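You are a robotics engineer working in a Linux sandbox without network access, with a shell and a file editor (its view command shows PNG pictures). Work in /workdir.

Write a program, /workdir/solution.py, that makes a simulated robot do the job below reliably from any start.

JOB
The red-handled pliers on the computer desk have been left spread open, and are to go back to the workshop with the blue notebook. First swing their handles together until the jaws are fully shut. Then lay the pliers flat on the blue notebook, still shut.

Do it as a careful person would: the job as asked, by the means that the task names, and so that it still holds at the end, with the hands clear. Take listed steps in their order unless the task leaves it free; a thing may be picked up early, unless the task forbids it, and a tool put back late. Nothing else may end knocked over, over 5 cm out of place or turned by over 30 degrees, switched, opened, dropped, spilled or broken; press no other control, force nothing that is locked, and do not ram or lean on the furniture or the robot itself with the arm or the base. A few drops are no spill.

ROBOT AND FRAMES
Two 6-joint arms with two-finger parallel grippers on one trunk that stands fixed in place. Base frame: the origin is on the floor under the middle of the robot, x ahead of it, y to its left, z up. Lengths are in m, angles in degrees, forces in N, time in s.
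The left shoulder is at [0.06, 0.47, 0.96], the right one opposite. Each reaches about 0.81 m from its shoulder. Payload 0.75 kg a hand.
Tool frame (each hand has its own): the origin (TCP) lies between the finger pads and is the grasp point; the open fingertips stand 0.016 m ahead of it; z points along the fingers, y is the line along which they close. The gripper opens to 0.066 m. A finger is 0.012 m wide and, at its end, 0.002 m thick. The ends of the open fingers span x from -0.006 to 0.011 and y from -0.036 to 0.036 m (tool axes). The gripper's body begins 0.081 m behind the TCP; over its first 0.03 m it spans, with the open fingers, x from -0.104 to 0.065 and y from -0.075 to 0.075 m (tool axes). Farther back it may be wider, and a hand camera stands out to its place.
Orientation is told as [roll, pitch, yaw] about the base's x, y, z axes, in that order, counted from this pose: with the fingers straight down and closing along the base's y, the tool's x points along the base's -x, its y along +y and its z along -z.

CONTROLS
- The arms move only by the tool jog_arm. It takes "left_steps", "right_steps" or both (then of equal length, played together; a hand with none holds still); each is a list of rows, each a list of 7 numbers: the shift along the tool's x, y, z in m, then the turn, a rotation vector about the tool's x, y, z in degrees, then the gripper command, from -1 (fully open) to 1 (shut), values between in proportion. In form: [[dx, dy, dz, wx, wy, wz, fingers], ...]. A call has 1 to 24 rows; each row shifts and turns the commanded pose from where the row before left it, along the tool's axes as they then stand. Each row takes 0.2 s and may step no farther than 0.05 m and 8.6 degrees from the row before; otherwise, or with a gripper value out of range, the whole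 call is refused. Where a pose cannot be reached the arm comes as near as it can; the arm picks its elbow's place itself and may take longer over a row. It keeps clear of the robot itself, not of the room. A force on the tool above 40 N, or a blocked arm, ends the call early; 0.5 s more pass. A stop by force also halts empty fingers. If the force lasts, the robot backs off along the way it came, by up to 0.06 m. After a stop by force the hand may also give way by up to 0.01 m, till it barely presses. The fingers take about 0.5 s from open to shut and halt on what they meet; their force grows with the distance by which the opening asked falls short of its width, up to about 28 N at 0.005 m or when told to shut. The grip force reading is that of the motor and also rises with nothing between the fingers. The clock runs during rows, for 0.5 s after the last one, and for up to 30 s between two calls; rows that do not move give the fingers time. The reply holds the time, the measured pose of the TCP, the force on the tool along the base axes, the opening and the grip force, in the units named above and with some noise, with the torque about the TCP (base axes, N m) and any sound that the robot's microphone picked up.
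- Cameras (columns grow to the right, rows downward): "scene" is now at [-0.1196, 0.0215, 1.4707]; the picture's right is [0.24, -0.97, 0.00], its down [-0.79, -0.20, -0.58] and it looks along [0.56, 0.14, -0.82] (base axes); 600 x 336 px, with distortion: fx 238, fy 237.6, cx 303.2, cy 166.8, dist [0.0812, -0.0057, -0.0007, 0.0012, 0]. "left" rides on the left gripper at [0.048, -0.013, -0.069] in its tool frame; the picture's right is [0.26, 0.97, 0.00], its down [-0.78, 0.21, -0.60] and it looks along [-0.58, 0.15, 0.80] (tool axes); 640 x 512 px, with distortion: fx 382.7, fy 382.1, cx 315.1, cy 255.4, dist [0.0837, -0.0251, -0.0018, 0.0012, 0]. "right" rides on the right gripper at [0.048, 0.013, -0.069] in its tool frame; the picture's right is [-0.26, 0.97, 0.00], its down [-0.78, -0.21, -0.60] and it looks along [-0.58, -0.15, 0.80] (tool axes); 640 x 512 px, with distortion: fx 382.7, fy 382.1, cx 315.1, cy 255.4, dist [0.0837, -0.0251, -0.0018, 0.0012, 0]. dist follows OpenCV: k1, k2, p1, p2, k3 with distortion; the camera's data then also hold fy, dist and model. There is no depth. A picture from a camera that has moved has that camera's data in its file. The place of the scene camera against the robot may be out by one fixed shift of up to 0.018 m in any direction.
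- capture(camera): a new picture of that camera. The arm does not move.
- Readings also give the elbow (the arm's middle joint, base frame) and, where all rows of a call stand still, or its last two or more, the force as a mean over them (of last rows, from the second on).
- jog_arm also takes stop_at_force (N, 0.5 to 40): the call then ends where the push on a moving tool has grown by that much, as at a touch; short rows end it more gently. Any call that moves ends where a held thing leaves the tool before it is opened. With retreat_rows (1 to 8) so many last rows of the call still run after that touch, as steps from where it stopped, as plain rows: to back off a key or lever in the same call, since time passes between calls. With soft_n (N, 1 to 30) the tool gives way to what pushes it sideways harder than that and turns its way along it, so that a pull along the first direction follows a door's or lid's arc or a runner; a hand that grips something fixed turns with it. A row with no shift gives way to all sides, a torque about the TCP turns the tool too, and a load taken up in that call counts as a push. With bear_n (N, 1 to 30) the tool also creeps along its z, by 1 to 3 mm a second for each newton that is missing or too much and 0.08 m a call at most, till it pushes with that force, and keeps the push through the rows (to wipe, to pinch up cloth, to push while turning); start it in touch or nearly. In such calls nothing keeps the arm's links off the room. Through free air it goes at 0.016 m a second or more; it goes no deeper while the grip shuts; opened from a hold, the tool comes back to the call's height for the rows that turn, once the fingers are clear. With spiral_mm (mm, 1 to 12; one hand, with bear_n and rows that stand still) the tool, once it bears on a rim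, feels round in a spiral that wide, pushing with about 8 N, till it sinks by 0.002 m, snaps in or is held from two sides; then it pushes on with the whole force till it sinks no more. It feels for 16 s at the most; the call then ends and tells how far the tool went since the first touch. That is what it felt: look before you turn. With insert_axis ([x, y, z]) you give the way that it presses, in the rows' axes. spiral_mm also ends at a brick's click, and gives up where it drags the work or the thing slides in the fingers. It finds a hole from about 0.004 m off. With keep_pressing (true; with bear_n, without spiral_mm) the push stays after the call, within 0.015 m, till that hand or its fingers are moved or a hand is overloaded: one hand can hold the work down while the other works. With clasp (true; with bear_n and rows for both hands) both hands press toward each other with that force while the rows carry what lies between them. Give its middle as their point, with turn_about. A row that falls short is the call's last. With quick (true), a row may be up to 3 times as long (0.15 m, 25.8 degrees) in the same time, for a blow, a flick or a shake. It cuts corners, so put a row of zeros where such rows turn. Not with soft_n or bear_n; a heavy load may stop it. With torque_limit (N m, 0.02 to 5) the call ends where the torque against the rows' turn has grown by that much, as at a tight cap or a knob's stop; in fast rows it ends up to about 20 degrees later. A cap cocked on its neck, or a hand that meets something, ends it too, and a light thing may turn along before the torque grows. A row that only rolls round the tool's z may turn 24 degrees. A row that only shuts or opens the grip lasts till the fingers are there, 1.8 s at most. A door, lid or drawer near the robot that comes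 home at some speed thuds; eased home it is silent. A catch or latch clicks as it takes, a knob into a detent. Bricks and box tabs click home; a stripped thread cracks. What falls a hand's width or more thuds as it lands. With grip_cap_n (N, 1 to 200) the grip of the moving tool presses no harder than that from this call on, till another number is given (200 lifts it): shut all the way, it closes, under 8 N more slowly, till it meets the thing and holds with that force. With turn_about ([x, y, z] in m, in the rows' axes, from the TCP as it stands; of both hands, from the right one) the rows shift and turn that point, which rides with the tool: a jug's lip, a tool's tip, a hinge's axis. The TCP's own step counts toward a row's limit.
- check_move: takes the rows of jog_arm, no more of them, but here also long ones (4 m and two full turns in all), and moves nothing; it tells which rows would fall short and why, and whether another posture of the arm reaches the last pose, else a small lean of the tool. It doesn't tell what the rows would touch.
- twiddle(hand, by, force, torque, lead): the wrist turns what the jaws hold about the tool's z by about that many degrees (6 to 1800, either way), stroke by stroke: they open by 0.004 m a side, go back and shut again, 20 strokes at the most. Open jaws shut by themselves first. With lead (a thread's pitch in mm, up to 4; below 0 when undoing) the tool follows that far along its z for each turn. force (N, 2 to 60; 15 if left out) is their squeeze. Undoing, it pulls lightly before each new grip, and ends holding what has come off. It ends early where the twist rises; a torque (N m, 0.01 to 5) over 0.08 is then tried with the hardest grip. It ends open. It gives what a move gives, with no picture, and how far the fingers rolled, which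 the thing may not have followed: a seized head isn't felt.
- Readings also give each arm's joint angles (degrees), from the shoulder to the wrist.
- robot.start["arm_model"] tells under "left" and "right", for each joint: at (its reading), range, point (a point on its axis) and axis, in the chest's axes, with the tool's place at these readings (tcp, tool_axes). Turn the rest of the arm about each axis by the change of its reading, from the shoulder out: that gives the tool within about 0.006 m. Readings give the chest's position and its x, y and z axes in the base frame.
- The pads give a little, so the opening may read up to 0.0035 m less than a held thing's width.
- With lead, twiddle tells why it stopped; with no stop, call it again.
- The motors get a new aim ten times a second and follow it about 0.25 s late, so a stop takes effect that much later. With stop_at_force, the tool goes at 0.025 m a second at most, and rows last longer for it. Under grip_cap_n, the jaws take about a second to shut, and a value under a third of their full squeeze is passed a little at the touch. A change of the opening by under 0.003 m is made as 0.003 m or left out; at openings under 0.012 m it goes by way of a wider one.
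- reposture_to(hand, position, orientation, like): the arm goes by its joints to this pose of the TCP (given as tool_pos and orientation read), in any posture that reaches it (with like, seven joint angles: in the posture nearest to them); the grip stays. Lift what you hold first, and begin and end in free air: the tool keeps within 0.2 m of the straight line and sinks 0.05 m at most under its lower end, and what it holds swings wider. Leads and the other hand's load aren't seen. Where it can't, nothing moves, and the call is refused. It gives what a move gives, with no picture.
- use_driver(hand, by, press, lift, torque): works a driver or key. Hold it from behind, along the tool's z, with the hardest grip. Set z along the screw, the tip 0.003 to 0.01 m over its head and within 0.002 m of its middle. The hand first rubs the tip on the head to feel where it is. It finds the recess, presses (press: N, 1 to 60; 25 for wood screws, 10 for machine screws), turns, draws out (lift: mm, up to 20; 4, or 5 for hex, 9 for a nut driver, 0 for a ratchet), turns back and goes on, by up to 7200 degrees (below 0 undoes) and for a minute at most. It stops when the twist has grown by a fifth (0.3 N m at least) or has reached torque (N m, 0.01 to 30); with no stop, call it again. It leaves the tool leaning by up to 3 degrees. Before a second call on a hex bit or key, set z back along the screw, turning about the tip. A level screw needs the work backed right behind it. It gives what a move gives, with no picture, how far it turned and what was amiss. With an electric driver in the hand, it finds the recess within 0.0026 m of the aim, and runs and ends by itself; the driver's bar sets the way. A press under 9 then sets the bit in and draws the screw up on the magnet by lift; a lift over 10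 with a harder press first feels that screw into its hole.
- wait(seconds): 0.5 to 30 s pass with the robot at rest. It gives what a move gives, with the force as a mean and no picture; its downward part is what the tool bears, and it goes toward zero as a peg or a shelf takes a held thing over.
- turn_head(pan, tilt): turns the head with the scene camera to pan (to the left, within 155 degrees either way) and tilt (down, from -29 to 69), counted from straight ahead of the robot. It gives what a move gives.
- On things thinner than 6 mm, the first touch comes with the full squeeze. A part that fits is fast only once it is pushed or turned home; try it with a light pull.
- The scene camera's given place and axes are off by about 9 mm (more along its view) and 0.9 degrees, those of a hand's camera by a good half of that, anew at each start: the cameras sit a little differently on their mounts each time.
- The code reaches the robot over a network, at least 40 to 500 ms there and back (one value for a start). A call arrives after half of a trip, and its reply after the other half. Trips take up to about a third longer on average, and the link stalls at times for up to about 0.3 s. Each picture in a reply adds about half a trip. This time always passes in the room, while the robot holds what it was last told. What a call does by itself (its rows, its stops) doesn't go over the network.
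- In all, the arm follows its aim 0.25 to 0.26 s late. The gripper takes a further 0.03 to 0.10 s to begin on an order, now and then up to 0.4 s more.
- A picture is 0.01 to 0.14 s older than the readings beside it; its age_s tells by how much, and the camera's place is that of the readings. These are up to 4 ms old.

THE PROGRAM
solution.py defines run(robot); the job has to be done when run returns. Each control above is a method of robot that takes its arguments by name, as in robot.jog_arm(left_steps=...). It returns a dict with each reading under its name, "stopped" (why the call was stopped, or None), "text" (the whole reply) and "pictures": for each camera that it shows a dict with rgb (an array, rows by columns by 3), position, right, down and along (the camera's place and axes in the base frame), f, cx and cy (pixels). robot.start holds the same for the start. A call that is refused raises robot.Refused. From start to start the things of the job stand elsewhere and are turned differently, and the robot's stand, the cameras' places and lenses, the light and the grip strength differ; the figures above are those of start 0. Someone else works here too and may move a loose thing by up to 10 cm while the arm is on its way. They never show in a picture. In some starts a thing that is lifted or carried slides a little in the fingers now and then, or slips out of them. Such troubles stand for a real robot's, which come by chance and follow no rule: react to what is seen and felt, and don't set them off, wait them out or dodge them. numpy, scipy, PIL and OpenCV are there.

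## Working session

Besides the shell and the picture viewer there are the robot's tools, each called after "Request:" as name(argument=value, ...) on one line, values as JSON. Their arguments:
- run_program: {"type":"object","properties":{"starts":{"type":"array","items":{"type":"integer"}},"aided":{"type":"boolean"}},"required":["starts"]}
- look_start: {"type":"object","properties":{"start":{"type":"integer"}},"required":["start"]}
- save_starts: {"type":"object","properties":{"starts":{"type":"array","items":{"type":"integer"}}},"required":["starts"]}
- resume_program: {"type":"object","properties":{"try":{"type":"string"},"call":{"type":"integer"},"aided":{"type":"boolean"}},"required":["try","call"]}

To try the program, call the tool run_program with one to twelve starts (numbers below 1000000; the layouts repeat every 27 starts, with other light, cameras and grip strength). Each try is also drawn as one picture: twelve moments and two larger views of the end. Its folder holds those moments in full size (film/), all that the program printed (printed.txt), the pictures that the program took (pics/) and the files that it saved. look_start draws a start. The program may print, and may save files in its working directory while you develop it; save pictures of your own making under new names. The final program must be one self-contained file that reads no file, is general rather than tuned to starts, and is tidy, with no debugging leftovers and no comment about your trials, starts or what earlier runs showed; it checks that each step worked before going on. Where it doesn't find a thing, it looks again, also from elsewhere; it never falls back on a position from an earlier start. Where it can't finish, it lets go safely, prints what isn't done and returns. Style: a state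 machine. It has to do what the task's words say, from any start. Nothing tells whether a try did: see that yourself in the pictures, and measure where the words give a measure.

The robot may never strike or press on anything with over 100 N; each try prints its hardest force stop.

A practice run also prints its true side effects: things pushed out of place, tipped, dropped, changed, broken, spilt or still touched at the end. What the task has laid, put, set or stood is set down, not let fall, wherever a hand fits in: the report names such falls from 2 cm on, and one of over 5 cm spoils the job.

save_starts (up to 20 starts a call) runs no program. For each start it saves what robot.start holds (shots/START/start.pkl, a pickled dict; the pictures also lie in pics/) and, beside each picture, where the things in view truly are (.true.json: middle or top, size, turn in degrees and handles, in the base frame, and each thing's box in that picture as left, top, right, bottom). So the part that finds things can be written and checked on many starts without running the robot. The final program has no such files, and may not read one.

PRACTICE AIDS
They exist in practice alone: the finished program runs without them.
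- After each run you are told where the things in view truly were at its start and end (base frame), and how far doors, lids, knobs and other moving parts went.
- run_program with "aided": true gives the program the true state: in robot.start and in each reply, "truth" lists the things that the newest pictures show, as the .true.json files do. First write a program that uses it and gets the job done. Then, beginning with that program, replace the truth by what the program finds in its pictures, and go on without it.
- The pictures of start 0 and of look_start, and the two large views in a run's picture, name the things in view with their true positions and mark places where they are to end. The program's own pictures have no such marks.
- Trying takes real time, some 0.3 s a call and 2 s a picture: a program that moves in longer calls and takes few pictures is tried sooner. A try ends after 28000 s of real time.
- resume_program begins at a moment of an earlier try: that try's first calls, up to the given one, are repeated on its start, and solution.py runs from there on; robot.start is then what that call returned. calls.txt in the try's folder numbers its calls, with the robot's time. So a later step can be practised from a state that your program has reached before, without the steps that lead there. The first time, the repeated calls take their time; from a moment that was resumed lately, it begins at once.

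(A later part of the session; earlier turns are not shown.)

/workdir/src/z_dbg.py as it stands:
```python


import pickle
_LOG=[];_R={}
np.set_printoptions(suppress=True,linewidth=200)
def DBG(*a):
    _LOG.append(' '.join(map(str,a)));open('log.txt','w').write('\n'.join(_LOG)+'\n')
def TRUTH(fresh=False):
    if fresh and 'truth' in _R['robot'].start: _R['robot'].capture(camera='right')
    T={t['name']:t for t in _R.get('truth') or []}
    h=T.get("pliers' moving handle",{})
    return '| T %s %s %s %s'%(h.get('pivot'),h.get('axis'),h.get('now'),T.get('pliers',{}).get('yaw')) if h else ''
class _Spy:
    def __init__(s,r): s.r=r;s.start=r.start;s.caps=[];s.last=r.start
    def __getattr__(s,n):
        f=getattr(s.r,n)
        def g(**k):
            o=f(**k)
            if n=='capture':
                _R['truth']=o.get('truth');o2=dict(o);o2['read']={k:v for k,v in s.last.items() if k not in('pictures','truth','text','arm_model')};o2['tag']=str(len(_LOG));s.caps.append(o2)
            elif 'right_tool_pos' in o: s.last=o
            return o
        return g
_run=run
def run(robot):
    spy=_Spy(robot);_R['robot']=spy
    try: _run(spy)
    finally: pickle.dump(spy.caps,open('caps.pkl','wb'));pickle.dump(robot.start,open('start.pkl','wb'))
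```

```bash
cd /workdir && ls && wc -l src/*.py && cat build.sh && cat src/a_vis.py
```

```text
build.sh
pics
runs
shots
solution.py
src
start0
work
  365 src/a_vis.py
  122 src/b_arm.py
  206 src/c_job.py
   28 src/z_dbg.py
  721 total
#!/bin/bash
cd /workdir
if [ "$1" = clean ]; then cat src/a_vis.py src/b_arm.py src/c_job.py | grep -v '^ *DBG(' > solution.py
else cat src/a_vis.py src/b_arm.py src/c_job.py src/z_dbg.py > solution.py; fi
python3 -c "import ast;ast.parse(open('solution.py').read())" && wc -l solution.py
from dataclasses import dataclass, replace
from enum import Enum, auto

import cv2
import numpy as np
from scipy.ndimage import map_coordinates
from scipy.optimize import least_squares
from scipy.spatial.transform import Rotation

UP = np.array([0.0, 0.0, 1.0])
FINGERS_DOWN = np.diag([-1.0, 1.0, -1.0])

# The fingers in the tool frame.
FULL_OPENING = 0.066
TIP_Z = 0.016
TIP_X = (-0.0019, 0.0079)
TIP_INSET = 0.0007
TIP_THICKNESS = 0.0019
INNER_EDGE = np.array([-0.350, 0.094, -1.0])
OUTER_EDGE = np.array([0.204, 0.423, -1.0])

# The shut pliers: origin in the joint, x toward the jaws, z up.
HANDLE_X = (-0.011, -0.120)
HANDLE_Y = (-0.0005, -0.0386, 0.0846, 0.0052)
HANDLE_RADIUS = 0.00845
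RIVET_RADIUS, RIVET_Z = 0.00474, 0.0062
JAW_X, JAW_Y, JAW_Z = (0.022, 0.046), (0.00407, 0.00395), 0.0016
SPREAD = np.radians(25)


def unit(v):
    return v / np.linalg.norm(v, axis=-1, keepdims=True)


def turn(vector):
    return Rotation.from_rotvec(vector).as_matrix()


def wrap(angle):
    return (angle + np.pi) % (2 * np.pi) - np.pi


def tool_axes(orientation):
    return Rotation.from_euler("xyz", orientation, degrees=True).as_matrix() @ FINGERS_DOWN


class View:
    """A picture with the place and axes (right, down, along) of its camera."""

    def __init__(self, picture, place=None, axes=None, hidden=()):
        self.picture = picture
        self.rgb = np.asarray(picture["rgb"], np.float32)
        self.place = np.asarray(picture["position"], float) if place is None else place
        self.axes = np.column_stack([picture[k] for k in ("right", "down", "along")]) if axes is None else axes
        self.hidden = hidden

    def pixels(self, local):
        """Pixels of points given in the camera's axes; far outside for what the lens can't see."""
        p = self.picture
        depth = np.maximum(local[..., 2], 1e-4)
        x, y = local[..., 0] / depth, local[..., 1] / depth
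        k1, k2, p1, p2, k3 = p.get("dist", np.zeros(5))
        r2 = np.minimum(x * x + y * y, 3.5)
        radial = 1 + r2 * (k1 + r2 * (k2 + r2 * k3))
        u = x * radial + 2 * p1 * x * y + p2 * (r2 + 2 * x * x)
        v = y * radial + 2 * p2 * x * y + p1 * (r2 + 2 * y * y)
        uv = np.stack([p["f"] * u + p["cx"], p.get("fy", p["f"]) * v + p["cy"]], -1)
        return np.where(local[..., 2:] > 1e-3, uv, -1e4)

    def project(self, points):
        return self.pixels((points - self.place) @ self.axes)

    def in_frame(self, uv, margin=0):
        rows, cols = self.rgb.shape[:2]
        return np.all((uv >= margin) & (uv <= np.array([cols, rows]) - 1 - margin), axis=-1)

    def sees(self, points, margin=0):
        """Which points are in the picture and not behind a finger."""
        seen = self.in_frame(self.project(points), margin)
        rays = unit(points - self.place)
        for planes in self.hidden:
            seen &= np.any(rays @ planes.T < -(margin + 2) / self.picture["f"], axis=-1)
        return seen

    def from_above(self, image, middle, reach, cell):
        """The image laid onto the level plane through middle, as [x, y] cells; zero where unseen."""
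        steps = np.arange(-round(reach / cell), round(reach / cell) + 1) * cell
        points = middle + np.stack([*np.meshgrid(steps, steps, indexing="ij"), np.zeros((len(steps),) * 2)], -1)
        uv = self.project(points).astype(np.float32)
        return cv2.remap(image, uv[..., 0], uv[..., 1], cv2.INTER_LINEAR) * self.sees(points), points


def across(image, uv, normal, reach):
    """Profiles of the image through the points uv along their normals, and the offsets sampled."""
    offsets = np.arange(-reach, reach + 0.01, 0.5)
    at = uv[:, None] + offsets[None, :, None] * normal[:, None]
    return map_coordinates(image, [at[..., 1], at[..., 0]], order=1, mode="nearest"), offsets


def peak(strength, offsets, least):
    """Offset of each profile's best peak, nearer ones preferred, and whether there is one."""
    inner = strength[:, 1:-1]
    crest = (inner >= strength[:, :-2]) & (inner >= strength[:, 2:]) & (inner > least)
    merit = crest * inner * (1 - 0.5 * (offsets[1:-1] / offsets[-1]) ** 2)
    rows, best = np.arange(len(strength)), merit.argmax(1) + 1
    left, mid, right = (strength[rows, best + i] for i in (-1, 0, 1))
    fine = 0.5 * (left - right) / np.minimum(left - 2 * mid + right, -1e-9)
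    return offsets[best] + 0.5 * np.clip(fine, -1, 1), crest.any(1)


def square_to(direction):
    return unit(np.stack([-direction[..., 1], direction[..., 0]], -1) + 1e-12)


def damped(error, scale):
    """Residuals whose squares grow only slowly beyond scale."""
    return np.sign(error) * np.sqrt(np.log1p((error / scale) ** 2))


def finger_edges(opening):
    """Each finger's outline as the hand camera sees it: start, run and sample count of three edges."""
    fingers = []
    for side in (-1, 1):
        y = side * (opening / 2 - TIP_INSET)
        back, front = (np.array([x, y, TIP_Z]) for x in TIP_X)
        mirror = np.array([1, side, 1])
        fingers.append([(back, front - back, 8), (back, 0.04 * INNER_EDGE * mirror, 14),
                        (front + [0, side * TIP_THICKNESS, 0], 0.018 * OUTER_EDGE * mirror, 14)])
    return fingers


def finger_shadows(place, opening):
    """For each finger, the inward normals of the planes through the camera that bound it."""
    shadows = []
    for edges in finger_edges(opening):
        inside = np.mean([start + run / 2 for start, run, _ in edges], axis=0) - place
        normals = unit(np.array([np.cross(start - place, run) for start, run, _ in edges]))
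        shadows.append(normals * np.sign(normals @ inside)[:, None])
    return shadows


def calibrate_mount(pictures, place, axes):
    """Finds the hand camera's place and axes in the tool frame from the open fingers in its pictures.

    Returns them with the share of the fingers' outline that was found."""
    edges = [edge for finger in finger_edges(FULL_OPENING) for edge in finger]
    points = np.vstack([start + np.linspace(0, 1, n + 2)[1:-1, None] * run for start, run, n in edges])
    runs = np.vstack([np.tile(unit(run), (n, 1)) for _, run, n in edges])
    view = View(pictures[0])

    def outline(shift, twist):
        seat = axes @ turn(twist)
        local = (points - place - shift @ axes.T) @ seat
        uv = view.pixels(local)
        return uv, square_to(view.pixels(local + 1e-4 * runs @ seat) - uv)

    logs = [cv2.GaussianBlur(np.log(np.float32(p["rgb"]) + 12), (0, 0), 1.2) for p in pictures]
    slopes = [(cv2.Sobel(g, cv2.CV_32F, 1, 0) / 8, cv2.Sobel(g, cv2.CV_32F, 0, 1) / 8) for g in logs]
    bins = 12
    maps = np.zeros((bins, *view.rgb.shape[:2]), np.float32)
    for du, dv in slopes:
        uu, uv, vv = (du * du).sum(-1), (du * dv).sum(-1), (dv * dv).sum(-1)
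        for k in range(bins):
            c, s = np.float32([np.cos(np.pi * k / bins), np.sin(np.pi * k / bins)])
            energy = np.maximum(c * c * uu + 2 * c * s * uv + s * s * vv, 0)
            edge = np.minimum(np.sqrt(energy) / 0.05, 1) * (energy / (uu + vv + 1e-9)) ** 4
            maps[k] += cv2.GaussianBlur(cv2.dilate(edge, np.ones((5, 5))), (0, 0), 1.5)
    sideways = np.arange(-0.016, 0.0161, 0.001)
    best, shift = -1, None
    for depth in np.arange(-0.030, 0.0301, 0.002):
        shifts = np.stack(np.meshgrid(sideways, sideways, [depth]), -1).reshape(-1, 1, 3)
        uv, normal = outline(shifts, np.zeros(3))
        inside = view.in_frame(uv)
        k = np.round(np.arctan2(normal[..., 1], normal[..., 0]) / np.pi * bins).astype(int) % bins
        u, v = np.moveaxis(np.round(uv).astype(int) * inside[..., None], -1, 0)
        score = (maps[k, v, u] * inside).sum(1) / np.maximum(inside.sum(1), 0.8 * len(points))
        if score.max() > best:
            best, shift = score.max(), shifts[score.argmax(), 0]

    x = np.r_[shift, np.zeros(3)]
    for reach in (6, 4, 3):
        uv, normal = outline(x[:3], x[3:])
        strength = 0
        for g in logs:
            profiles = [across(g[..., c], uv, normal, reach) for c in range(3)]
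            offsets = profiles[0][1]
            strength += np.sqrt(sum(np.gradient(p, 0.5, axis=1) ** 2 for p, _ in profiles)) / len(logs)
        offset, found = peak(strength, offsets, 0.025)
        found &= view.in_frame(uv, reach)
        target = uv + offset[:, None] * normal

        def errors(y):
            return ((outline(y[:3], y[3:])[0] - target) * normal).sum(1)[found]

        x = least_squares(lambda y: np.r_[damped(errors(y), 0.7), y[:3] / [0.005, 0.005, 0.01], y[3:] / 0.006],
                          x, x_scale=[0.001] * 3 + [0.01] * 3).x
    share = np.sum(np.abs(errors(x)) < 1.2) / view.in_frame(uv, reach).sum()
    return place + axes @ x[:3], axes @ turn(x[3:]), share


@dataclass
class Pliers:
    """Place of the joint, axes (x midway between the jaws, z up) and opening angle."""
    place: np.ndarray
    axes: np.ndarray
    spread: float

    @property
    def heading(self):
        return np.arctan2(self.axes[1, 0], self.axes[0, 0])

    def half(self, side, points):
        """Points of the half whose handle lies on that side, in the base frame."""
        return self.place + (points * [1, side, 1]) @ (self.axes @ turn(-side * self.spread / 2 * UP)).T

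    def nudged(self, x):
        return Pliers(self.place + x[:3], turn(x[3:6]) @ self.axes, self.spread + x[6])


def handle_line(t):
    """A handle's middle line at the fractions t of its length."""
    return np.column_stack([HANDLE_X[0] + t * (HANDLE_X[1] - HANDLE_X[0]), np.polyval(HANDLE_Y, t), 0 * t])


def pliers_marks(pliers, eye):
    """Points by which the pliers show from eye, each with the way outward: handles, rivet, jaws."""
    t = np.r_[np.linspace(0.06, 0.94, 14), 1.0]
    line, ahead = handle_line(t), handle_line(t + 1e-3)
    points, outward = [], []
    for side in (-1, 1):
        middle = pliers.half(side, line)
        along = unit(pliers.half(side, ahead) - middle)
        to_eye = eye - middle
        to_eye -= along * (to_eye * along).sum(1, keepdims=True)
        sine = np.minimum(HANDLE_RADIUS / np.linalg.norm(to_eye, axis=1, keepdims=True), 0.9)
        for flank in (-1, 1):
            out = flank * np.sqrt(1 - sine ** 2) * np.cross(along, unit(to_eye)) + sine * unit(to_eye)
            points.append((middle + HANDLE_RADIUS * out)[:-1])
            outward.append(out[:-1])
        facing = np.tanh(8 * along[-1] @ unit(eye - middle[-1]))
        points.append(middle[-1:] - 0.9 * facing * HANDLE_RADIUS * unit(to_eye[-1:]))
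        outward.append(along[-1:])
    angle = np.arange(12) * np.pi / 6
    ring = np.column_stack([np.cos(angle), np.sin(angle), 0 * angle]) @ pliers.axes.T
    points.append(pliers.place + RIVET_Z * pliers.axes[:, 2] + RIVET_RADIUS * ring)
    outward.append(ring)
    ridge = np.linspace([JAW_X[0], -JAW_Y[0], JAW_Z], [JAW_X[1], -JAW_Y[1], JAW_Z], 6)
    for side in (-1, 1):
        points.append(pliers.half(side, ridge))
        outward.append(unit(pliers.half(side, ridge - [0, 1e-3, 0]) - points[-1]))
    return np.vstack(points), np.vstack(outward)


HANDLES, RIVET, JAWS = slice(0, 58), slice(58, 70), slice(70, 82)


def colour_ratios(rgb):
    """How red and how blue each pixel is; wood and greys are neither."""
    r, g, b = np.moveaxis(np.log(cv2.GaussianBlur(rgb, (0, 0), 0.6) + 10), -1, 0)
    return r - 1.65 * g + 0.65 * b, b - r


def best_match(layer, templates):
    """Index of the template that fits the layer best, its cell and its score."""
    pad = templates[0].shape[0] // 2
    padded = np.pad(layer, pad).astype(np.float32)
    best = (-np.inf, None, None)
    for i, template in enumerate(templates):
        _, score, _, (col, row) = cv2.minMaxLoc(cv2.matchTemplate(padded, template, cv2.TM_CCORR))
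        if score > best[0]:
            best = (score, i, (row, col))
    return best[1], best[2], best[0]


def spot_pliers(view, middle, reach):
    """Rough pose of the pliers near middle from the V of their red handles, or None."""
    cell, half = 0.003, 46
    red = np.clip((colour_ratios(view.rgb)[0] - 0.2) / 0.2, 0, 1)
    layer, points = view.from_above(1.25 * red - 0.25, middle, reach, cell)
    line = handle_line(np.linspace(0.05, 0.95, 8))
    poses = [Pliers(np.zeros(3), turn(heading * UP), spread)
             for heading in np.radians(np.arange(0, 360, 5)) for spread in np.linspace(0, SPREAD, 4)]
    templates = []
    for pose in poses:
        template = np.zeros((2 * half + 1,) * 2, np.float32)
        strokes = [np.int32((pose.half(side, line)[:, 1::-1] / cell + half) * 16) for side in (-1, 1)]
        cv2.polylines(template, strokes, False, 1.0, 4, shift=4)
        templates.append(template / template.sum())
    i, at, score = best_match(layer, templates)
    return replace(poses[i], place=points[at]), score


def measure_pliers(view, pliers, slack):
    """Where the picture shows the marks of the pliers, up to slack (m) from the expected places."""
    points, outward = pliers_marks(pliers, view.place)
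    scale = view.picture["f"] / np.linalg.norm(pliers.place - view.place)
    uv = view.project(points)
    rays = unit(points - view.place)
    tangent = np.cross(outward, np.where(np.arange(len(points))[:, None] < HANDLES.stop, rays, pliers.axes[:, 2]))
    normal = square_to(view.project(points + 1e-4 * tangent) - uv)
    normal *= np.sign(((view.project(points + 1e-4 * outward) - uv) * normal).sum(1))[:, None]
    smooth = cv2.GaussianBlur(view.rgb, (0, 0), 1.0)
    red, grey = smooth @ np.float32([1, -1.65, 0.65]), smooth.min(-1)
    ridges = cv2.GaussianBlur(grey, (0, 0), 0.0013 * scale) - cv2.GaussianBlur(grey, (0, 0), 0.004 * scale)
    offset, found = np.zeros(len(uv)), np.zeros(len(uv), bool)
    for part, image, reach in ((HANDLES, red, slack), (RIVET, grey, min(slack, 0.004)), (JAWS, ridges, min(slack, 0.003))):
        profile, offsets = across(image, uv[part], normal[part], max(3, round(reach * scale)))
        strength = profile if part is JAWS else -np.gradient(profile, 0.5, axis=1)
        offset[part], found[part] = peak(strength, offsets, 8 if part is JAWS else 3)
    seen = view.sees(points, 5)
    return uv + offset[:, None] * normal, normal, found & seen, seen


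def fit_pliers(view, guess, doubt):
    """Fits the pliers to a hand picture, from a guess with that doubt; None if they aren't there."""
    x = np.zeros(7)
    for slack in (0.012, 0.008, 0.005, 0.003, 0.002, 0.002):
        target, normal, found, seen = measure_pliers(view, guess.nudged(x), slack)
        if slack > 0.005:
            found[HANDLES.stop:] = False

        def errors(y):
            return ((view.project(pliers_marks(guess.nudged(y), view.place)[0]) - target) * normal).sum(1)

        x = least_squares(lambda y: np.r_[damped(errors(y)[found], 700 * slack), y / doubt], x,
                          x_scale=[0.001] * 3 + [0.01] * 4, max_nfev=12).x
    good = found & (np.abs(errors(x)) < 3)
    DBG('   fit', [(int(good[p].sum()), int(seen[p].sum())) for p in (HANDLES, RIVET, JAWS)])
    if good[HANDLES].sum() < max(6, 0.65 * seen[HANDLES].sum()) or good[RIVET].sum() < 6:
        return None
    return guess.nudged(x)


NOTEBOOK_SIZE = np.array([0.210, 0.155])


@dataclass
class Notebook:
    """Middle of the cover and direction of its long side."""
    middle: np.ndarray
    heading: float


def notebook_layer(view, middle, reach, cell):
    """From above: +1 where the picture shows the blue cover, -1 where it shows bare wood, else 0."""
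    red, blue = colour_ratios(view.rgb)
    lit = np.clip((view.rgb[..., 1] - 25) / 20, 0, 1)
    wood = np.clip((-blue - 0.2) / 0.15, 0, 1) * (red < 0.2) * lit
    return view.from_above(np.float32(np.clip((blue - 0.35) / 0.25, 0, 1) - wood), middle, reach, cell)


def spot_notebook(view, middle, reach):
    """The notebook near middle with the share of its cover that shows."""
    cell = 0.003
    half = int(np.linalg.norm(NOTEBOOK_SIZE) / 2 / cell) + 2
    layer, points = notebook_layer(view, middle, reach, cell)
    steps = np.arange(-half, half + 1) * cell
    grid = np.stack(np.meshgrid(steps, steps, indexing="ij"), -1)
    headings = np.radians(np.arange(0, 180, 2))
    templates = []
    for heading in headings:
        inward = (NOTEBOOK_SIZE / 2 - np.abs(grid @ turn(heading * UP)[:2, :2])).min(-1)
        templates.append(np.float32(np.clip(0.5 + inward / 0.012, 0, 1) * cell ** 2 / NOTEBOOK_SIZE.prod()))
    i, at, score = best_match(layer, templates)
    return Notebook(points[at], headings[i]), score
```

```bash
cd /workdir && cat src/b_arm.py src/c_job.py src/z_dbg.py && cat work/show.py
```

```text
class Kinematics:
    """Joint angles (radians, the six that move) and tool poses of one arm."""

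    def __init__(self, model, chest):
        self.moving = [i for i, axis in enumerate(model["axis"]) if np.any(axis)]
        self.home = np.radians(model["at"])[self.moving]
        self.limits = np.radians(model["range"])[self.moving]
        self.joint_axes = unit(np.array(model["axis"])[self.moving])
        self.joint_points = np.array(model["point"])[self.moving] + chest
        self.tcp = np.array(model["tcp"]) + chest
        self.tool = Rotation.from_matrix(np.transpose(model["tool_axes"])).as_matrix()
        self.shoulder, elbow, _, wrist = self.joint_points[1:5]
        self.stretch = np.linalg.norm(elbow - self.shoulder) + np.linalg.norm(wrist - elbow)
        self.hand_length = np.linalg.norm(self.tcp - wrist)

    def pose(self, angles):
        """Place and axes of the tool, and its Jacobian."""
        spin, shift, axes, points = np.eye(3), np.zeros(3), [], []
        steps = turn(self.joint_axes * (angles - self.home)[:, None])
        for axis, point, step in zip(self.joint_axes, self.joint_points, steps):
            axes.append(spin @ axis)
            points.append(spin @ point + shift)
            spin = spin @ step
            shift = points[-1] - spin @ point
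        place = spin @ self.tcp + shift
        return place, spin @ self.tool, np.hstack([np.cross(axes, place - np.array(points)), axes]).T

    def angles(self, place, axes, near):
        angles = near.copy()
        for _ in range(30):
            at, facing, jacobian = self.pose(angles)
            error = np.r_[place - at, Rotation.from_matrix(axes @ facing.T).as_rotvec()]
            if np.abs(error).max() < 2e-5:
                break
            step = np.linalg.solve(jacobian.T @ jacobian + 1e-5 * np.eye(6), jacobian.T @ error)
            angles = np.clip(angles + step / max(1, np.abs(step).max() / 0.3), *self.limits.T)
        return angles


class Stopped(Exception):
    """A move was ended early."""


class Arm:
    """One arm, moved by poses, with the friction of its soft joints made up for."""

    SAG = np.radians([0.0, -0.93, 0.2, 0.35, -0.15, -0.15])
    PLAY = np.radians([0.15, 1.22, 0.5, 0.2, 0.3, 0.3])

    def __init__(self, robot, side):
        self.robot, self.side, self.reply = robot, side, robot.start
        self.kinematics = Kinematics(robot.start["arm_model"][side], np.array(robot.start["chest position"]))
        self.lean = np.eye(3)       # turns the tool's axes as read into those that the pictures show
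        self.push = np.zeros(6)     # how far the joints are told beyond what the tool rests on
        self.grip = -1.0

    def reading(self, name):
        return np.array(self.reply[f"{self.side}_{name}"], float)

    @property
    def place(self):
        return self.reading("tool_pos")

    @property
    def axes(self):
        return self.lean @ tool_axes(self.reading("orientation"))

    @property
    def opening(self):
        return float(self.reading("opening"))

    @property
    def angles(self):
        near = np.radians(self.reading("joint angles"))[self.kinematics.moving]
        return self.kinematics.angles(self.place, self.lean.T @ self.axes, near)

    def play_rows(self, rows):
        for first in range(0, len(rows), 24):
            self.reply = self.robot.jog_arm(**{f"{self.side}_steps": rows[first:first + 24]})
            if self.reply["stopped"]:
                self.push = np.zeros(6)
                raise Stopped(self.reply["stopped"])

    def move(self, place, axes, pace=0.025, pressing=False):
        """Goes straight to the pose, by at most pace a row."""
        start, facing, angles = self.place, self.axes, self.angles
        twist = Rotation.from_matrix(axes @ facing.T).as_rotvec()
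        count = int(max(1, np.ceil(np.linalg.norm(place - start) / pace), np.ceil(np.linalg.norm(twist) / (5 * pace))))
        aims, way = [angles + self.SAG + self.push], np.zeros(6)
        for part in np.linspace(0, 1, count + 1)[1:]:
            reached = self.kinematics.angles(start + part * (place - start),
                                             self.lean.T @ turn(part * twist) @ facing, angles)
            way = np.clip(way + (reached - angles) / np.radians(0.1), -1, 1)
            angles = reached
            aims.append(angles + self.SAG + self.PLAY * way)
        aims += [aims[-1]] * 3 + [angles + self.SAG]
        poses = [self.kinematics.pose(aim)[:2] for aim in aims]
        rows = []
        for (here, along), (there, next_along) in zip(poses, poses[1:]):
            spin = Rotation.from_matrix(along.T @ next_along).as_rotvec()
            parts = int(max(np.linalg.norm(there - here) / 0.048, np.degrees(np.linalg.norm(spin)) / 8.4)) + 1
            for i in range(parts):
                shift = (there - here) @ along @ turn(spin * i / parts) / parts
                rows.append([*map(float, shift), *map(float, np.degrees(spin) / parts), self.grip])
        self.play_rows(rows)
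        self.push = angles - self.angles if pressing else np.zeros(6)
        DBG('   move', place.round(4), 'off', ((self.place - place) * 1000).round(1), np.degrees(Rotation.from_matrix(self.axes @ axes.T).as_rotvec()).round(1), 'F', self.reading('contact_force'), 'op', self.opening)

    def settle(self, place, axes, within=0.0012, pace=0.025):
        """Goes to the pose and corrects until the reading is that near."""
        for _ in range(4):
            self.move(place, axes, pace)
            if np.linalg.norm(self.place - place) < within:
                return

    def set_opening(self, opening, rows=1):
        """Moves the fingers to that opening, evenly over so many rows."""
        grips = np.linspace(1 - 2 * self.opening / FULL_OPENING, 1 - 2 * opening / FULL_OPENING, rows + 1)[1:]
        self.grip = float(np.clip(grips[-1], -1, 1))
        self.play_rows([[0.0] * 6 + [float(g)] for g in np.clip([*grips, self.grip, self.grip], -1, 1)])


class State(Enum):
    PREPARE = auto()
    SEARCH = auto()
    APPROACH = auto()
    SQUEEZE = auto()
    LIFT = auto()
    CARRY = auto()
    LAY_DOWN = auto()
    INSPECT = auto()
    BACK_OFF = auto()
    GIVE_UP = auto()
    DONE = auto()


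DESK_MIDDLE, DESK_REACH = np.array([0.5, -0.1, 0.762]), 0.36
LEFT_PARK = np.array([0.30, 0.25, 1.07])
TILT = np.radians(15)
SQUEEZE_AT = np.array([-0.0135, 0.0, -0.0035])
ROUGH = np.array([0.03, 0.03, 0.012, 0.06, 0.06, 0.3, 0.2])
CLOSE = np.array([0.01, 0.01, 0.005, 0.02, 0.02, 0.1, 0.3])
OUTLINE = np.array([[0.050, 0.0], [-0.120, 0.059], [-0.120, -0.059], [-0.07, 0.047], [-0.07, -0.047]])
OUTLINE_MIDDLE = -0.036


def level(heading):
    return turn(heading * UP)


def grip_axes(heading, tilt):
    """Tool axes for pliers of that heading: the camera on the side of the jaws, the hand leaning over them."""
    return level(heading + np.pi) @ FINGERS_DOWN @ turn([0, -tilt, 0])


class Job:
    def __init__(self, robot):
        self.robot = robot
        self.arm = Arm(robot, "right")
        self.attempts = 0

    def scene(self):
        return View(self.robot.capture(camera="scene")["pictures"]["scene"])

    def hand_view(self):
        picture = self.robot.capture(camera="right")["pictures"]["right"]
        place, axes = self.arm.place, self.arm.axes
        shadows = [planes @ axes.T for planes in finger_shadows(self.mount[0], self.arm.opening)]
        return View(picture, place + axes @ self.mount[0], axes @ self.mount[1], shadows)

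    def sight(self, doubt, relevel=False):
        view = self.hand_view()
        pliers = fit_pliers(view, self.pliers, doubt) if doubt is CLOSE else None
        if pliers is None:
            guess, score = spot_pliers(view, self.pliers.place, 0.2)
            pliers = fit_pliers(view, guess, ROUGH) if score > 0.3 else None
        if pliers is None:
            return False
        DBG('  sight', pliers.place.round(4), np.degrees(pliers.heading).round(1), pliers.axes[:, 2].round(3), 'spread', np.degrees(pliers.spread).round(1), 'in tool', ((pliers.place - self.arm.place) @ self.arm.axes).round(4), TRUTH())
        if relevel:
            righting = turn(np.cross(pliers.axes[:, 2], UP))
            self.arm.lean = righting @ self.arm.lean
            pliers = Pliers(self.arm.place + righting @ (pliers.place - self.arm.place), righting @ pliers.axes, pliers.spread)
        self.pliers, self.view = pliers, view
        return True

    def bearing(self, place):
        reach = place - self.arm.kinematics.shoulder
        return np.arctan2(reach[1], reach[0])

    def swing_to(self, place, axes, pace=0.025):
        """Moves to the pose, turning about the vertical the way that the wrist allows."""
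        def roll(at, facing):
            return wrap(np.arctan2(-facing[0, 1], facing[1, 1]) - self.bearing(at))
        start, facing = self.arm.place, self.arm.axes
        angle = roll(place, axes) - roll(start, facing) + self.bearing(place) - self.bearing(start)
        if abs(angle) > 2.5:
            self.arm.move((start + place) / 2, level(angle / 2) @ facing, pace)
        self.arm.move(place, axes, pace)

    def prepare(self):
        left = Arm(self.robot, "left")
        left.move(LEFT_PARK, FINGERS_DOWN)
        self.arm.reply = left.reply
        picture = self.robot.start["pictures"]["right"]
        given = View(picture)
        axes = tool_axes(self.robot.start["right_orientation"])
        nominal = (given.place - self.robot.start["right_tool_pos"]) @ axes, axes.T @ given.axes
        *self.mount, share = calibrate_mount([picture], *nominal)
        DBG('mount', ((self.mount[0] - nominal[0]) @ nominal[1]).round(4), share)
        return State.SEARCH

    def search(self):
        view = self.scene()
        self.pliers, score = spot_pliers(view, DESK_MIDDLE, DESK_REACH)
        self.notebook, cover = spot_notebook(view, DESK_MIDDLE, DESK_REACH)
        self.scene_pliers = self.pliers
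        DBG('scene', self.pliers.place, score, self.notebook, cover)
        return State.APPROACH

    def grip_pose(self, back=0.0):
        axes = grip_axes(self.pliers.heading, TILT)
        corner = self.pliers.place + level(self.pliers.heading) @ SQUEEZE_AT
        return corner - axes @ [TIP_X[0], 0, TIP_Z + back], axes

    def approach(self):
        heading = self.pliers.heading
        self.swing_to(self.pliers.place + level(heading) @ [0.03, 0, 0.12], grip_axes(heading, 0))
        if not self.sight(ROUGH, relevel=True):
            return State.GIVE_UP
        heading = self.pliers.heading
        self.arm.move(self.pliers.place + level(heading) @ [0.03, 0, 0.06], grip_axes(heading, TILT))
        if not self.sight(CLOSE, relevel=True):
            return State.GIVE_UP
        self.bias = self.pliers.place - self.scene_pliers.place
        self.arm.settle(*self.grip_pose(0.022), within=0.002)
        if not self.sight(CLOSE):
            return State.GIVE_UP
        self.arm.settle(*self.grip_pose(), pace=0.008)
        if not self.sight(CLOSE):
            return State.GIVE_UP
        DBG('  residual', ((self.grip_pose()[0] - self.arm.place) @ level(self.pliers.heading) * 1000).round(1))
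        return State.SQUEEZE

    def squeeze(self):
        self.arm.set_opening(0.046, rows=5)
        self.sight(CLOSE)
        self.arm.set_opening(0.036, rows=3)
        self.sight(CLOSE)
        self.arm.set_opening(0.027, rows=3)
        self.sight(CLOSE)
        self.arm.set_opening(0.0, rows=6)
        self.sight(CLOSE)
        DBG('  grip', self.arm.opening, self.arm.reading('grasp_force'))
        return State.LIFT

    def lift(self):
        self.rest = self.pliers.place[2]
        self.held = (self.pliers.place - self.arm.place) @ self.arm.axes
        self.arm.settle(self.arm.place + 0.03 * UP, self.arm.axes, within=0.003, pace=0.01)
        self.pliers = replace(self.pliers, place=self.arm.place + self.arm.axes @ self.held)
        self.sight(CLOSE)
        self.scene()
        return State.CARRY

    def plan_spot(self):
        middle = self.notebook.middle + self.bias
        kin = self.arm.kinematics
        best = (np.inf, None, None)
        steps = np.arange(-0.04, 0.0401, 0.004)
        shifts = np.stack(np.meshgrid(steps, steps, [0.0]), -1).reshape(-1, 3)
        for heading in self.bearing(middle) + np.pi + np.radians(np.arange(-100, 101, 4)):
            joints = middle + shifts - OUTLINE_MIDDLE * level(heading)[:, 0]
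            outline = (joints[:, None, :2] + OUTLINE @ level(heading)[:2, :2].T - middle[:2]) @ level(self.notebook.heading)[:2, :2]
            margin = (NOTEBOOK_SIZE / 2 - np.abs(outline)).min((1, 2))
            wrists = joints + 0.02 * UP - kin.hand_length * grip_axes(heading, TILT)[:, 2]
            slack = kin.stretch - np.linalg.norm(wrists - kin.shoulder, axis=1)
            cost = -margin + 0.15 * np.linalg.norm(shifts, axis=1) + 0.5 * np.maximum(0.03 - slack, 0) + 10 * np.maximum(0.012 - slack, 0)
            i = cost.argmin()
            if cost[i] < best[0]:
                best = (cost[i], joints[i], heading, margin[i], slack[i])
        DBG('  plan', best[1].round(3), np.degrees(best[2]).round(), np.round(best[3:], 3))
        return best[1], best[2]

    def carry(self):
        joint, heading = self.plan_spot()
        axes = grip_axes(heading, TILT)
        goal = joint - axes @ self.held
        goal[2] = self.arm.place[2]
        self.swing_to(self.arm.place + 0.65 * (goal - self.arm.place), axes)
        self.scene()
        self.arm.settle(goal, axes, within=0.003, pace=0.015)
        self.scene()
        self.pliers = Pliers(self.arm.place + self.arm.axes @ self.held, level(heading), 0.0)
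        self.sight(CLOSE)
        return State.LAY_DOWN

    def lay_down(self):
        goal, axes = self.arm.place, self.arm.axes
        for depth in np.arange(0.014, 0.045, 0.005):
            self.arm.move(goal - depth * UP, axes, pace=0.005, pressing=True)
            DBG('    ', TRUTH(True))
            if self.arm.place[2] - (goal[2] - depth) > 0.004:
                break
        self.arm.move(self.arm.place, self.arm.axes)
        self.arm.set_opening(0.05, rows=6)
        self.arm.move(self.arm.place - 0.04 * axes[:, 2], axes, pace=0.01)
        self.arm.set_opening(FULL_OPENING)
        return State.INSPECT

    def inspect(self):
        heading = self.pliers.heading
        self.pliers.place[2] -= 0.02
        self.arm.move(self.pliers.place + level(heading) @ [0.04, 0, 0.14], grip_axes(heading, 0))
        self.sight(ROUGH)
        self.scene()
        return State.DONE


def run(robot):
    job = Job(robot)
    state = State.PREPARE
    while state not in (State.DONE, State.GIVE_UP):
        DBG(state)
        state = getattr(job, state.name.lower())()
    DBG(state)


import pickle
_LOG=[];_R={}
np.set_printoptions(suppress=True,linewidth=200)
def DBG(*a):
    _LOG.append(' '.join(map(str,a)));open('log.txt','w').write('\n'.join(_LOG)+'\n')
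def TRUTH(fresh=False):
    if fresh and 'truth' in _R['robot'].start: _R['robot'].capture(camera='right')
    T={t['name']:t for t in _R.get('truth') or []}
    h=T.get("pliers' moving handle",{})
    return '| T %s %s %s %s'%(h.get('pivot'),h.get('axis'),h.get('now'),T.get('pliers',{}).get('yaw')) if h else ''
class _Spy:
    def __init__(s,r): s.r=r;s.start=r.start;s.caps=[];s.last=r.start
    def __getattr__(s,n):
        f=getattr(s.r,n)
        def g(**k):
            o=f(**k)
            if n=='capture':
                _R['truth']=o.get('truth');o2=dict(o);o2['read']={k:v for k,v in s.last.items() if k not in('pictures','truth','text','arm_model')};o2['tag']=str(len(_LOG));s.caps.append(o2)
            elif 'right_tool_pos' in o: s.last=o
            return o
        return g
_run=run
def run(robot):
    spy=_Spy(robot);_R['robot']=spy
    try: _run(spy)
    finally: pickle.dump(spy.caps,open('caps.pkl','wb'));pickle.dump(robot.start,open('start.pkl','wb'))
import sys,pickle,cv2,numpy as np
c=pickle.load(open(sys.argv[1]+'/caps.pkl','rb'))
idx=[int(a) for a in sys.argv[2:]] or range(len(c))
ims=[]
for i in idx:
    p=list(c[i]['pictures'].values())[0]
    im=cv2.resize(np.ascontiguousarray((255*(p['rgb'][:,:,::-1]/255.)**0.7).astype(np.uint8)),(480,384),interpolation=cv2.INTER_AREA)
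    cv2.putText(im,f"{i} {c[i].get('tag','')}",(5,20),0,0.6,(0,255,255),2);ims.append(im)
while len(ims)%3: ims.append(ims[0]*0)
cv2.imwrite('work/a.png',np.vstack([np.hstack(ims[i:i+3]) for i in range(0,len(ims),3)]))
```

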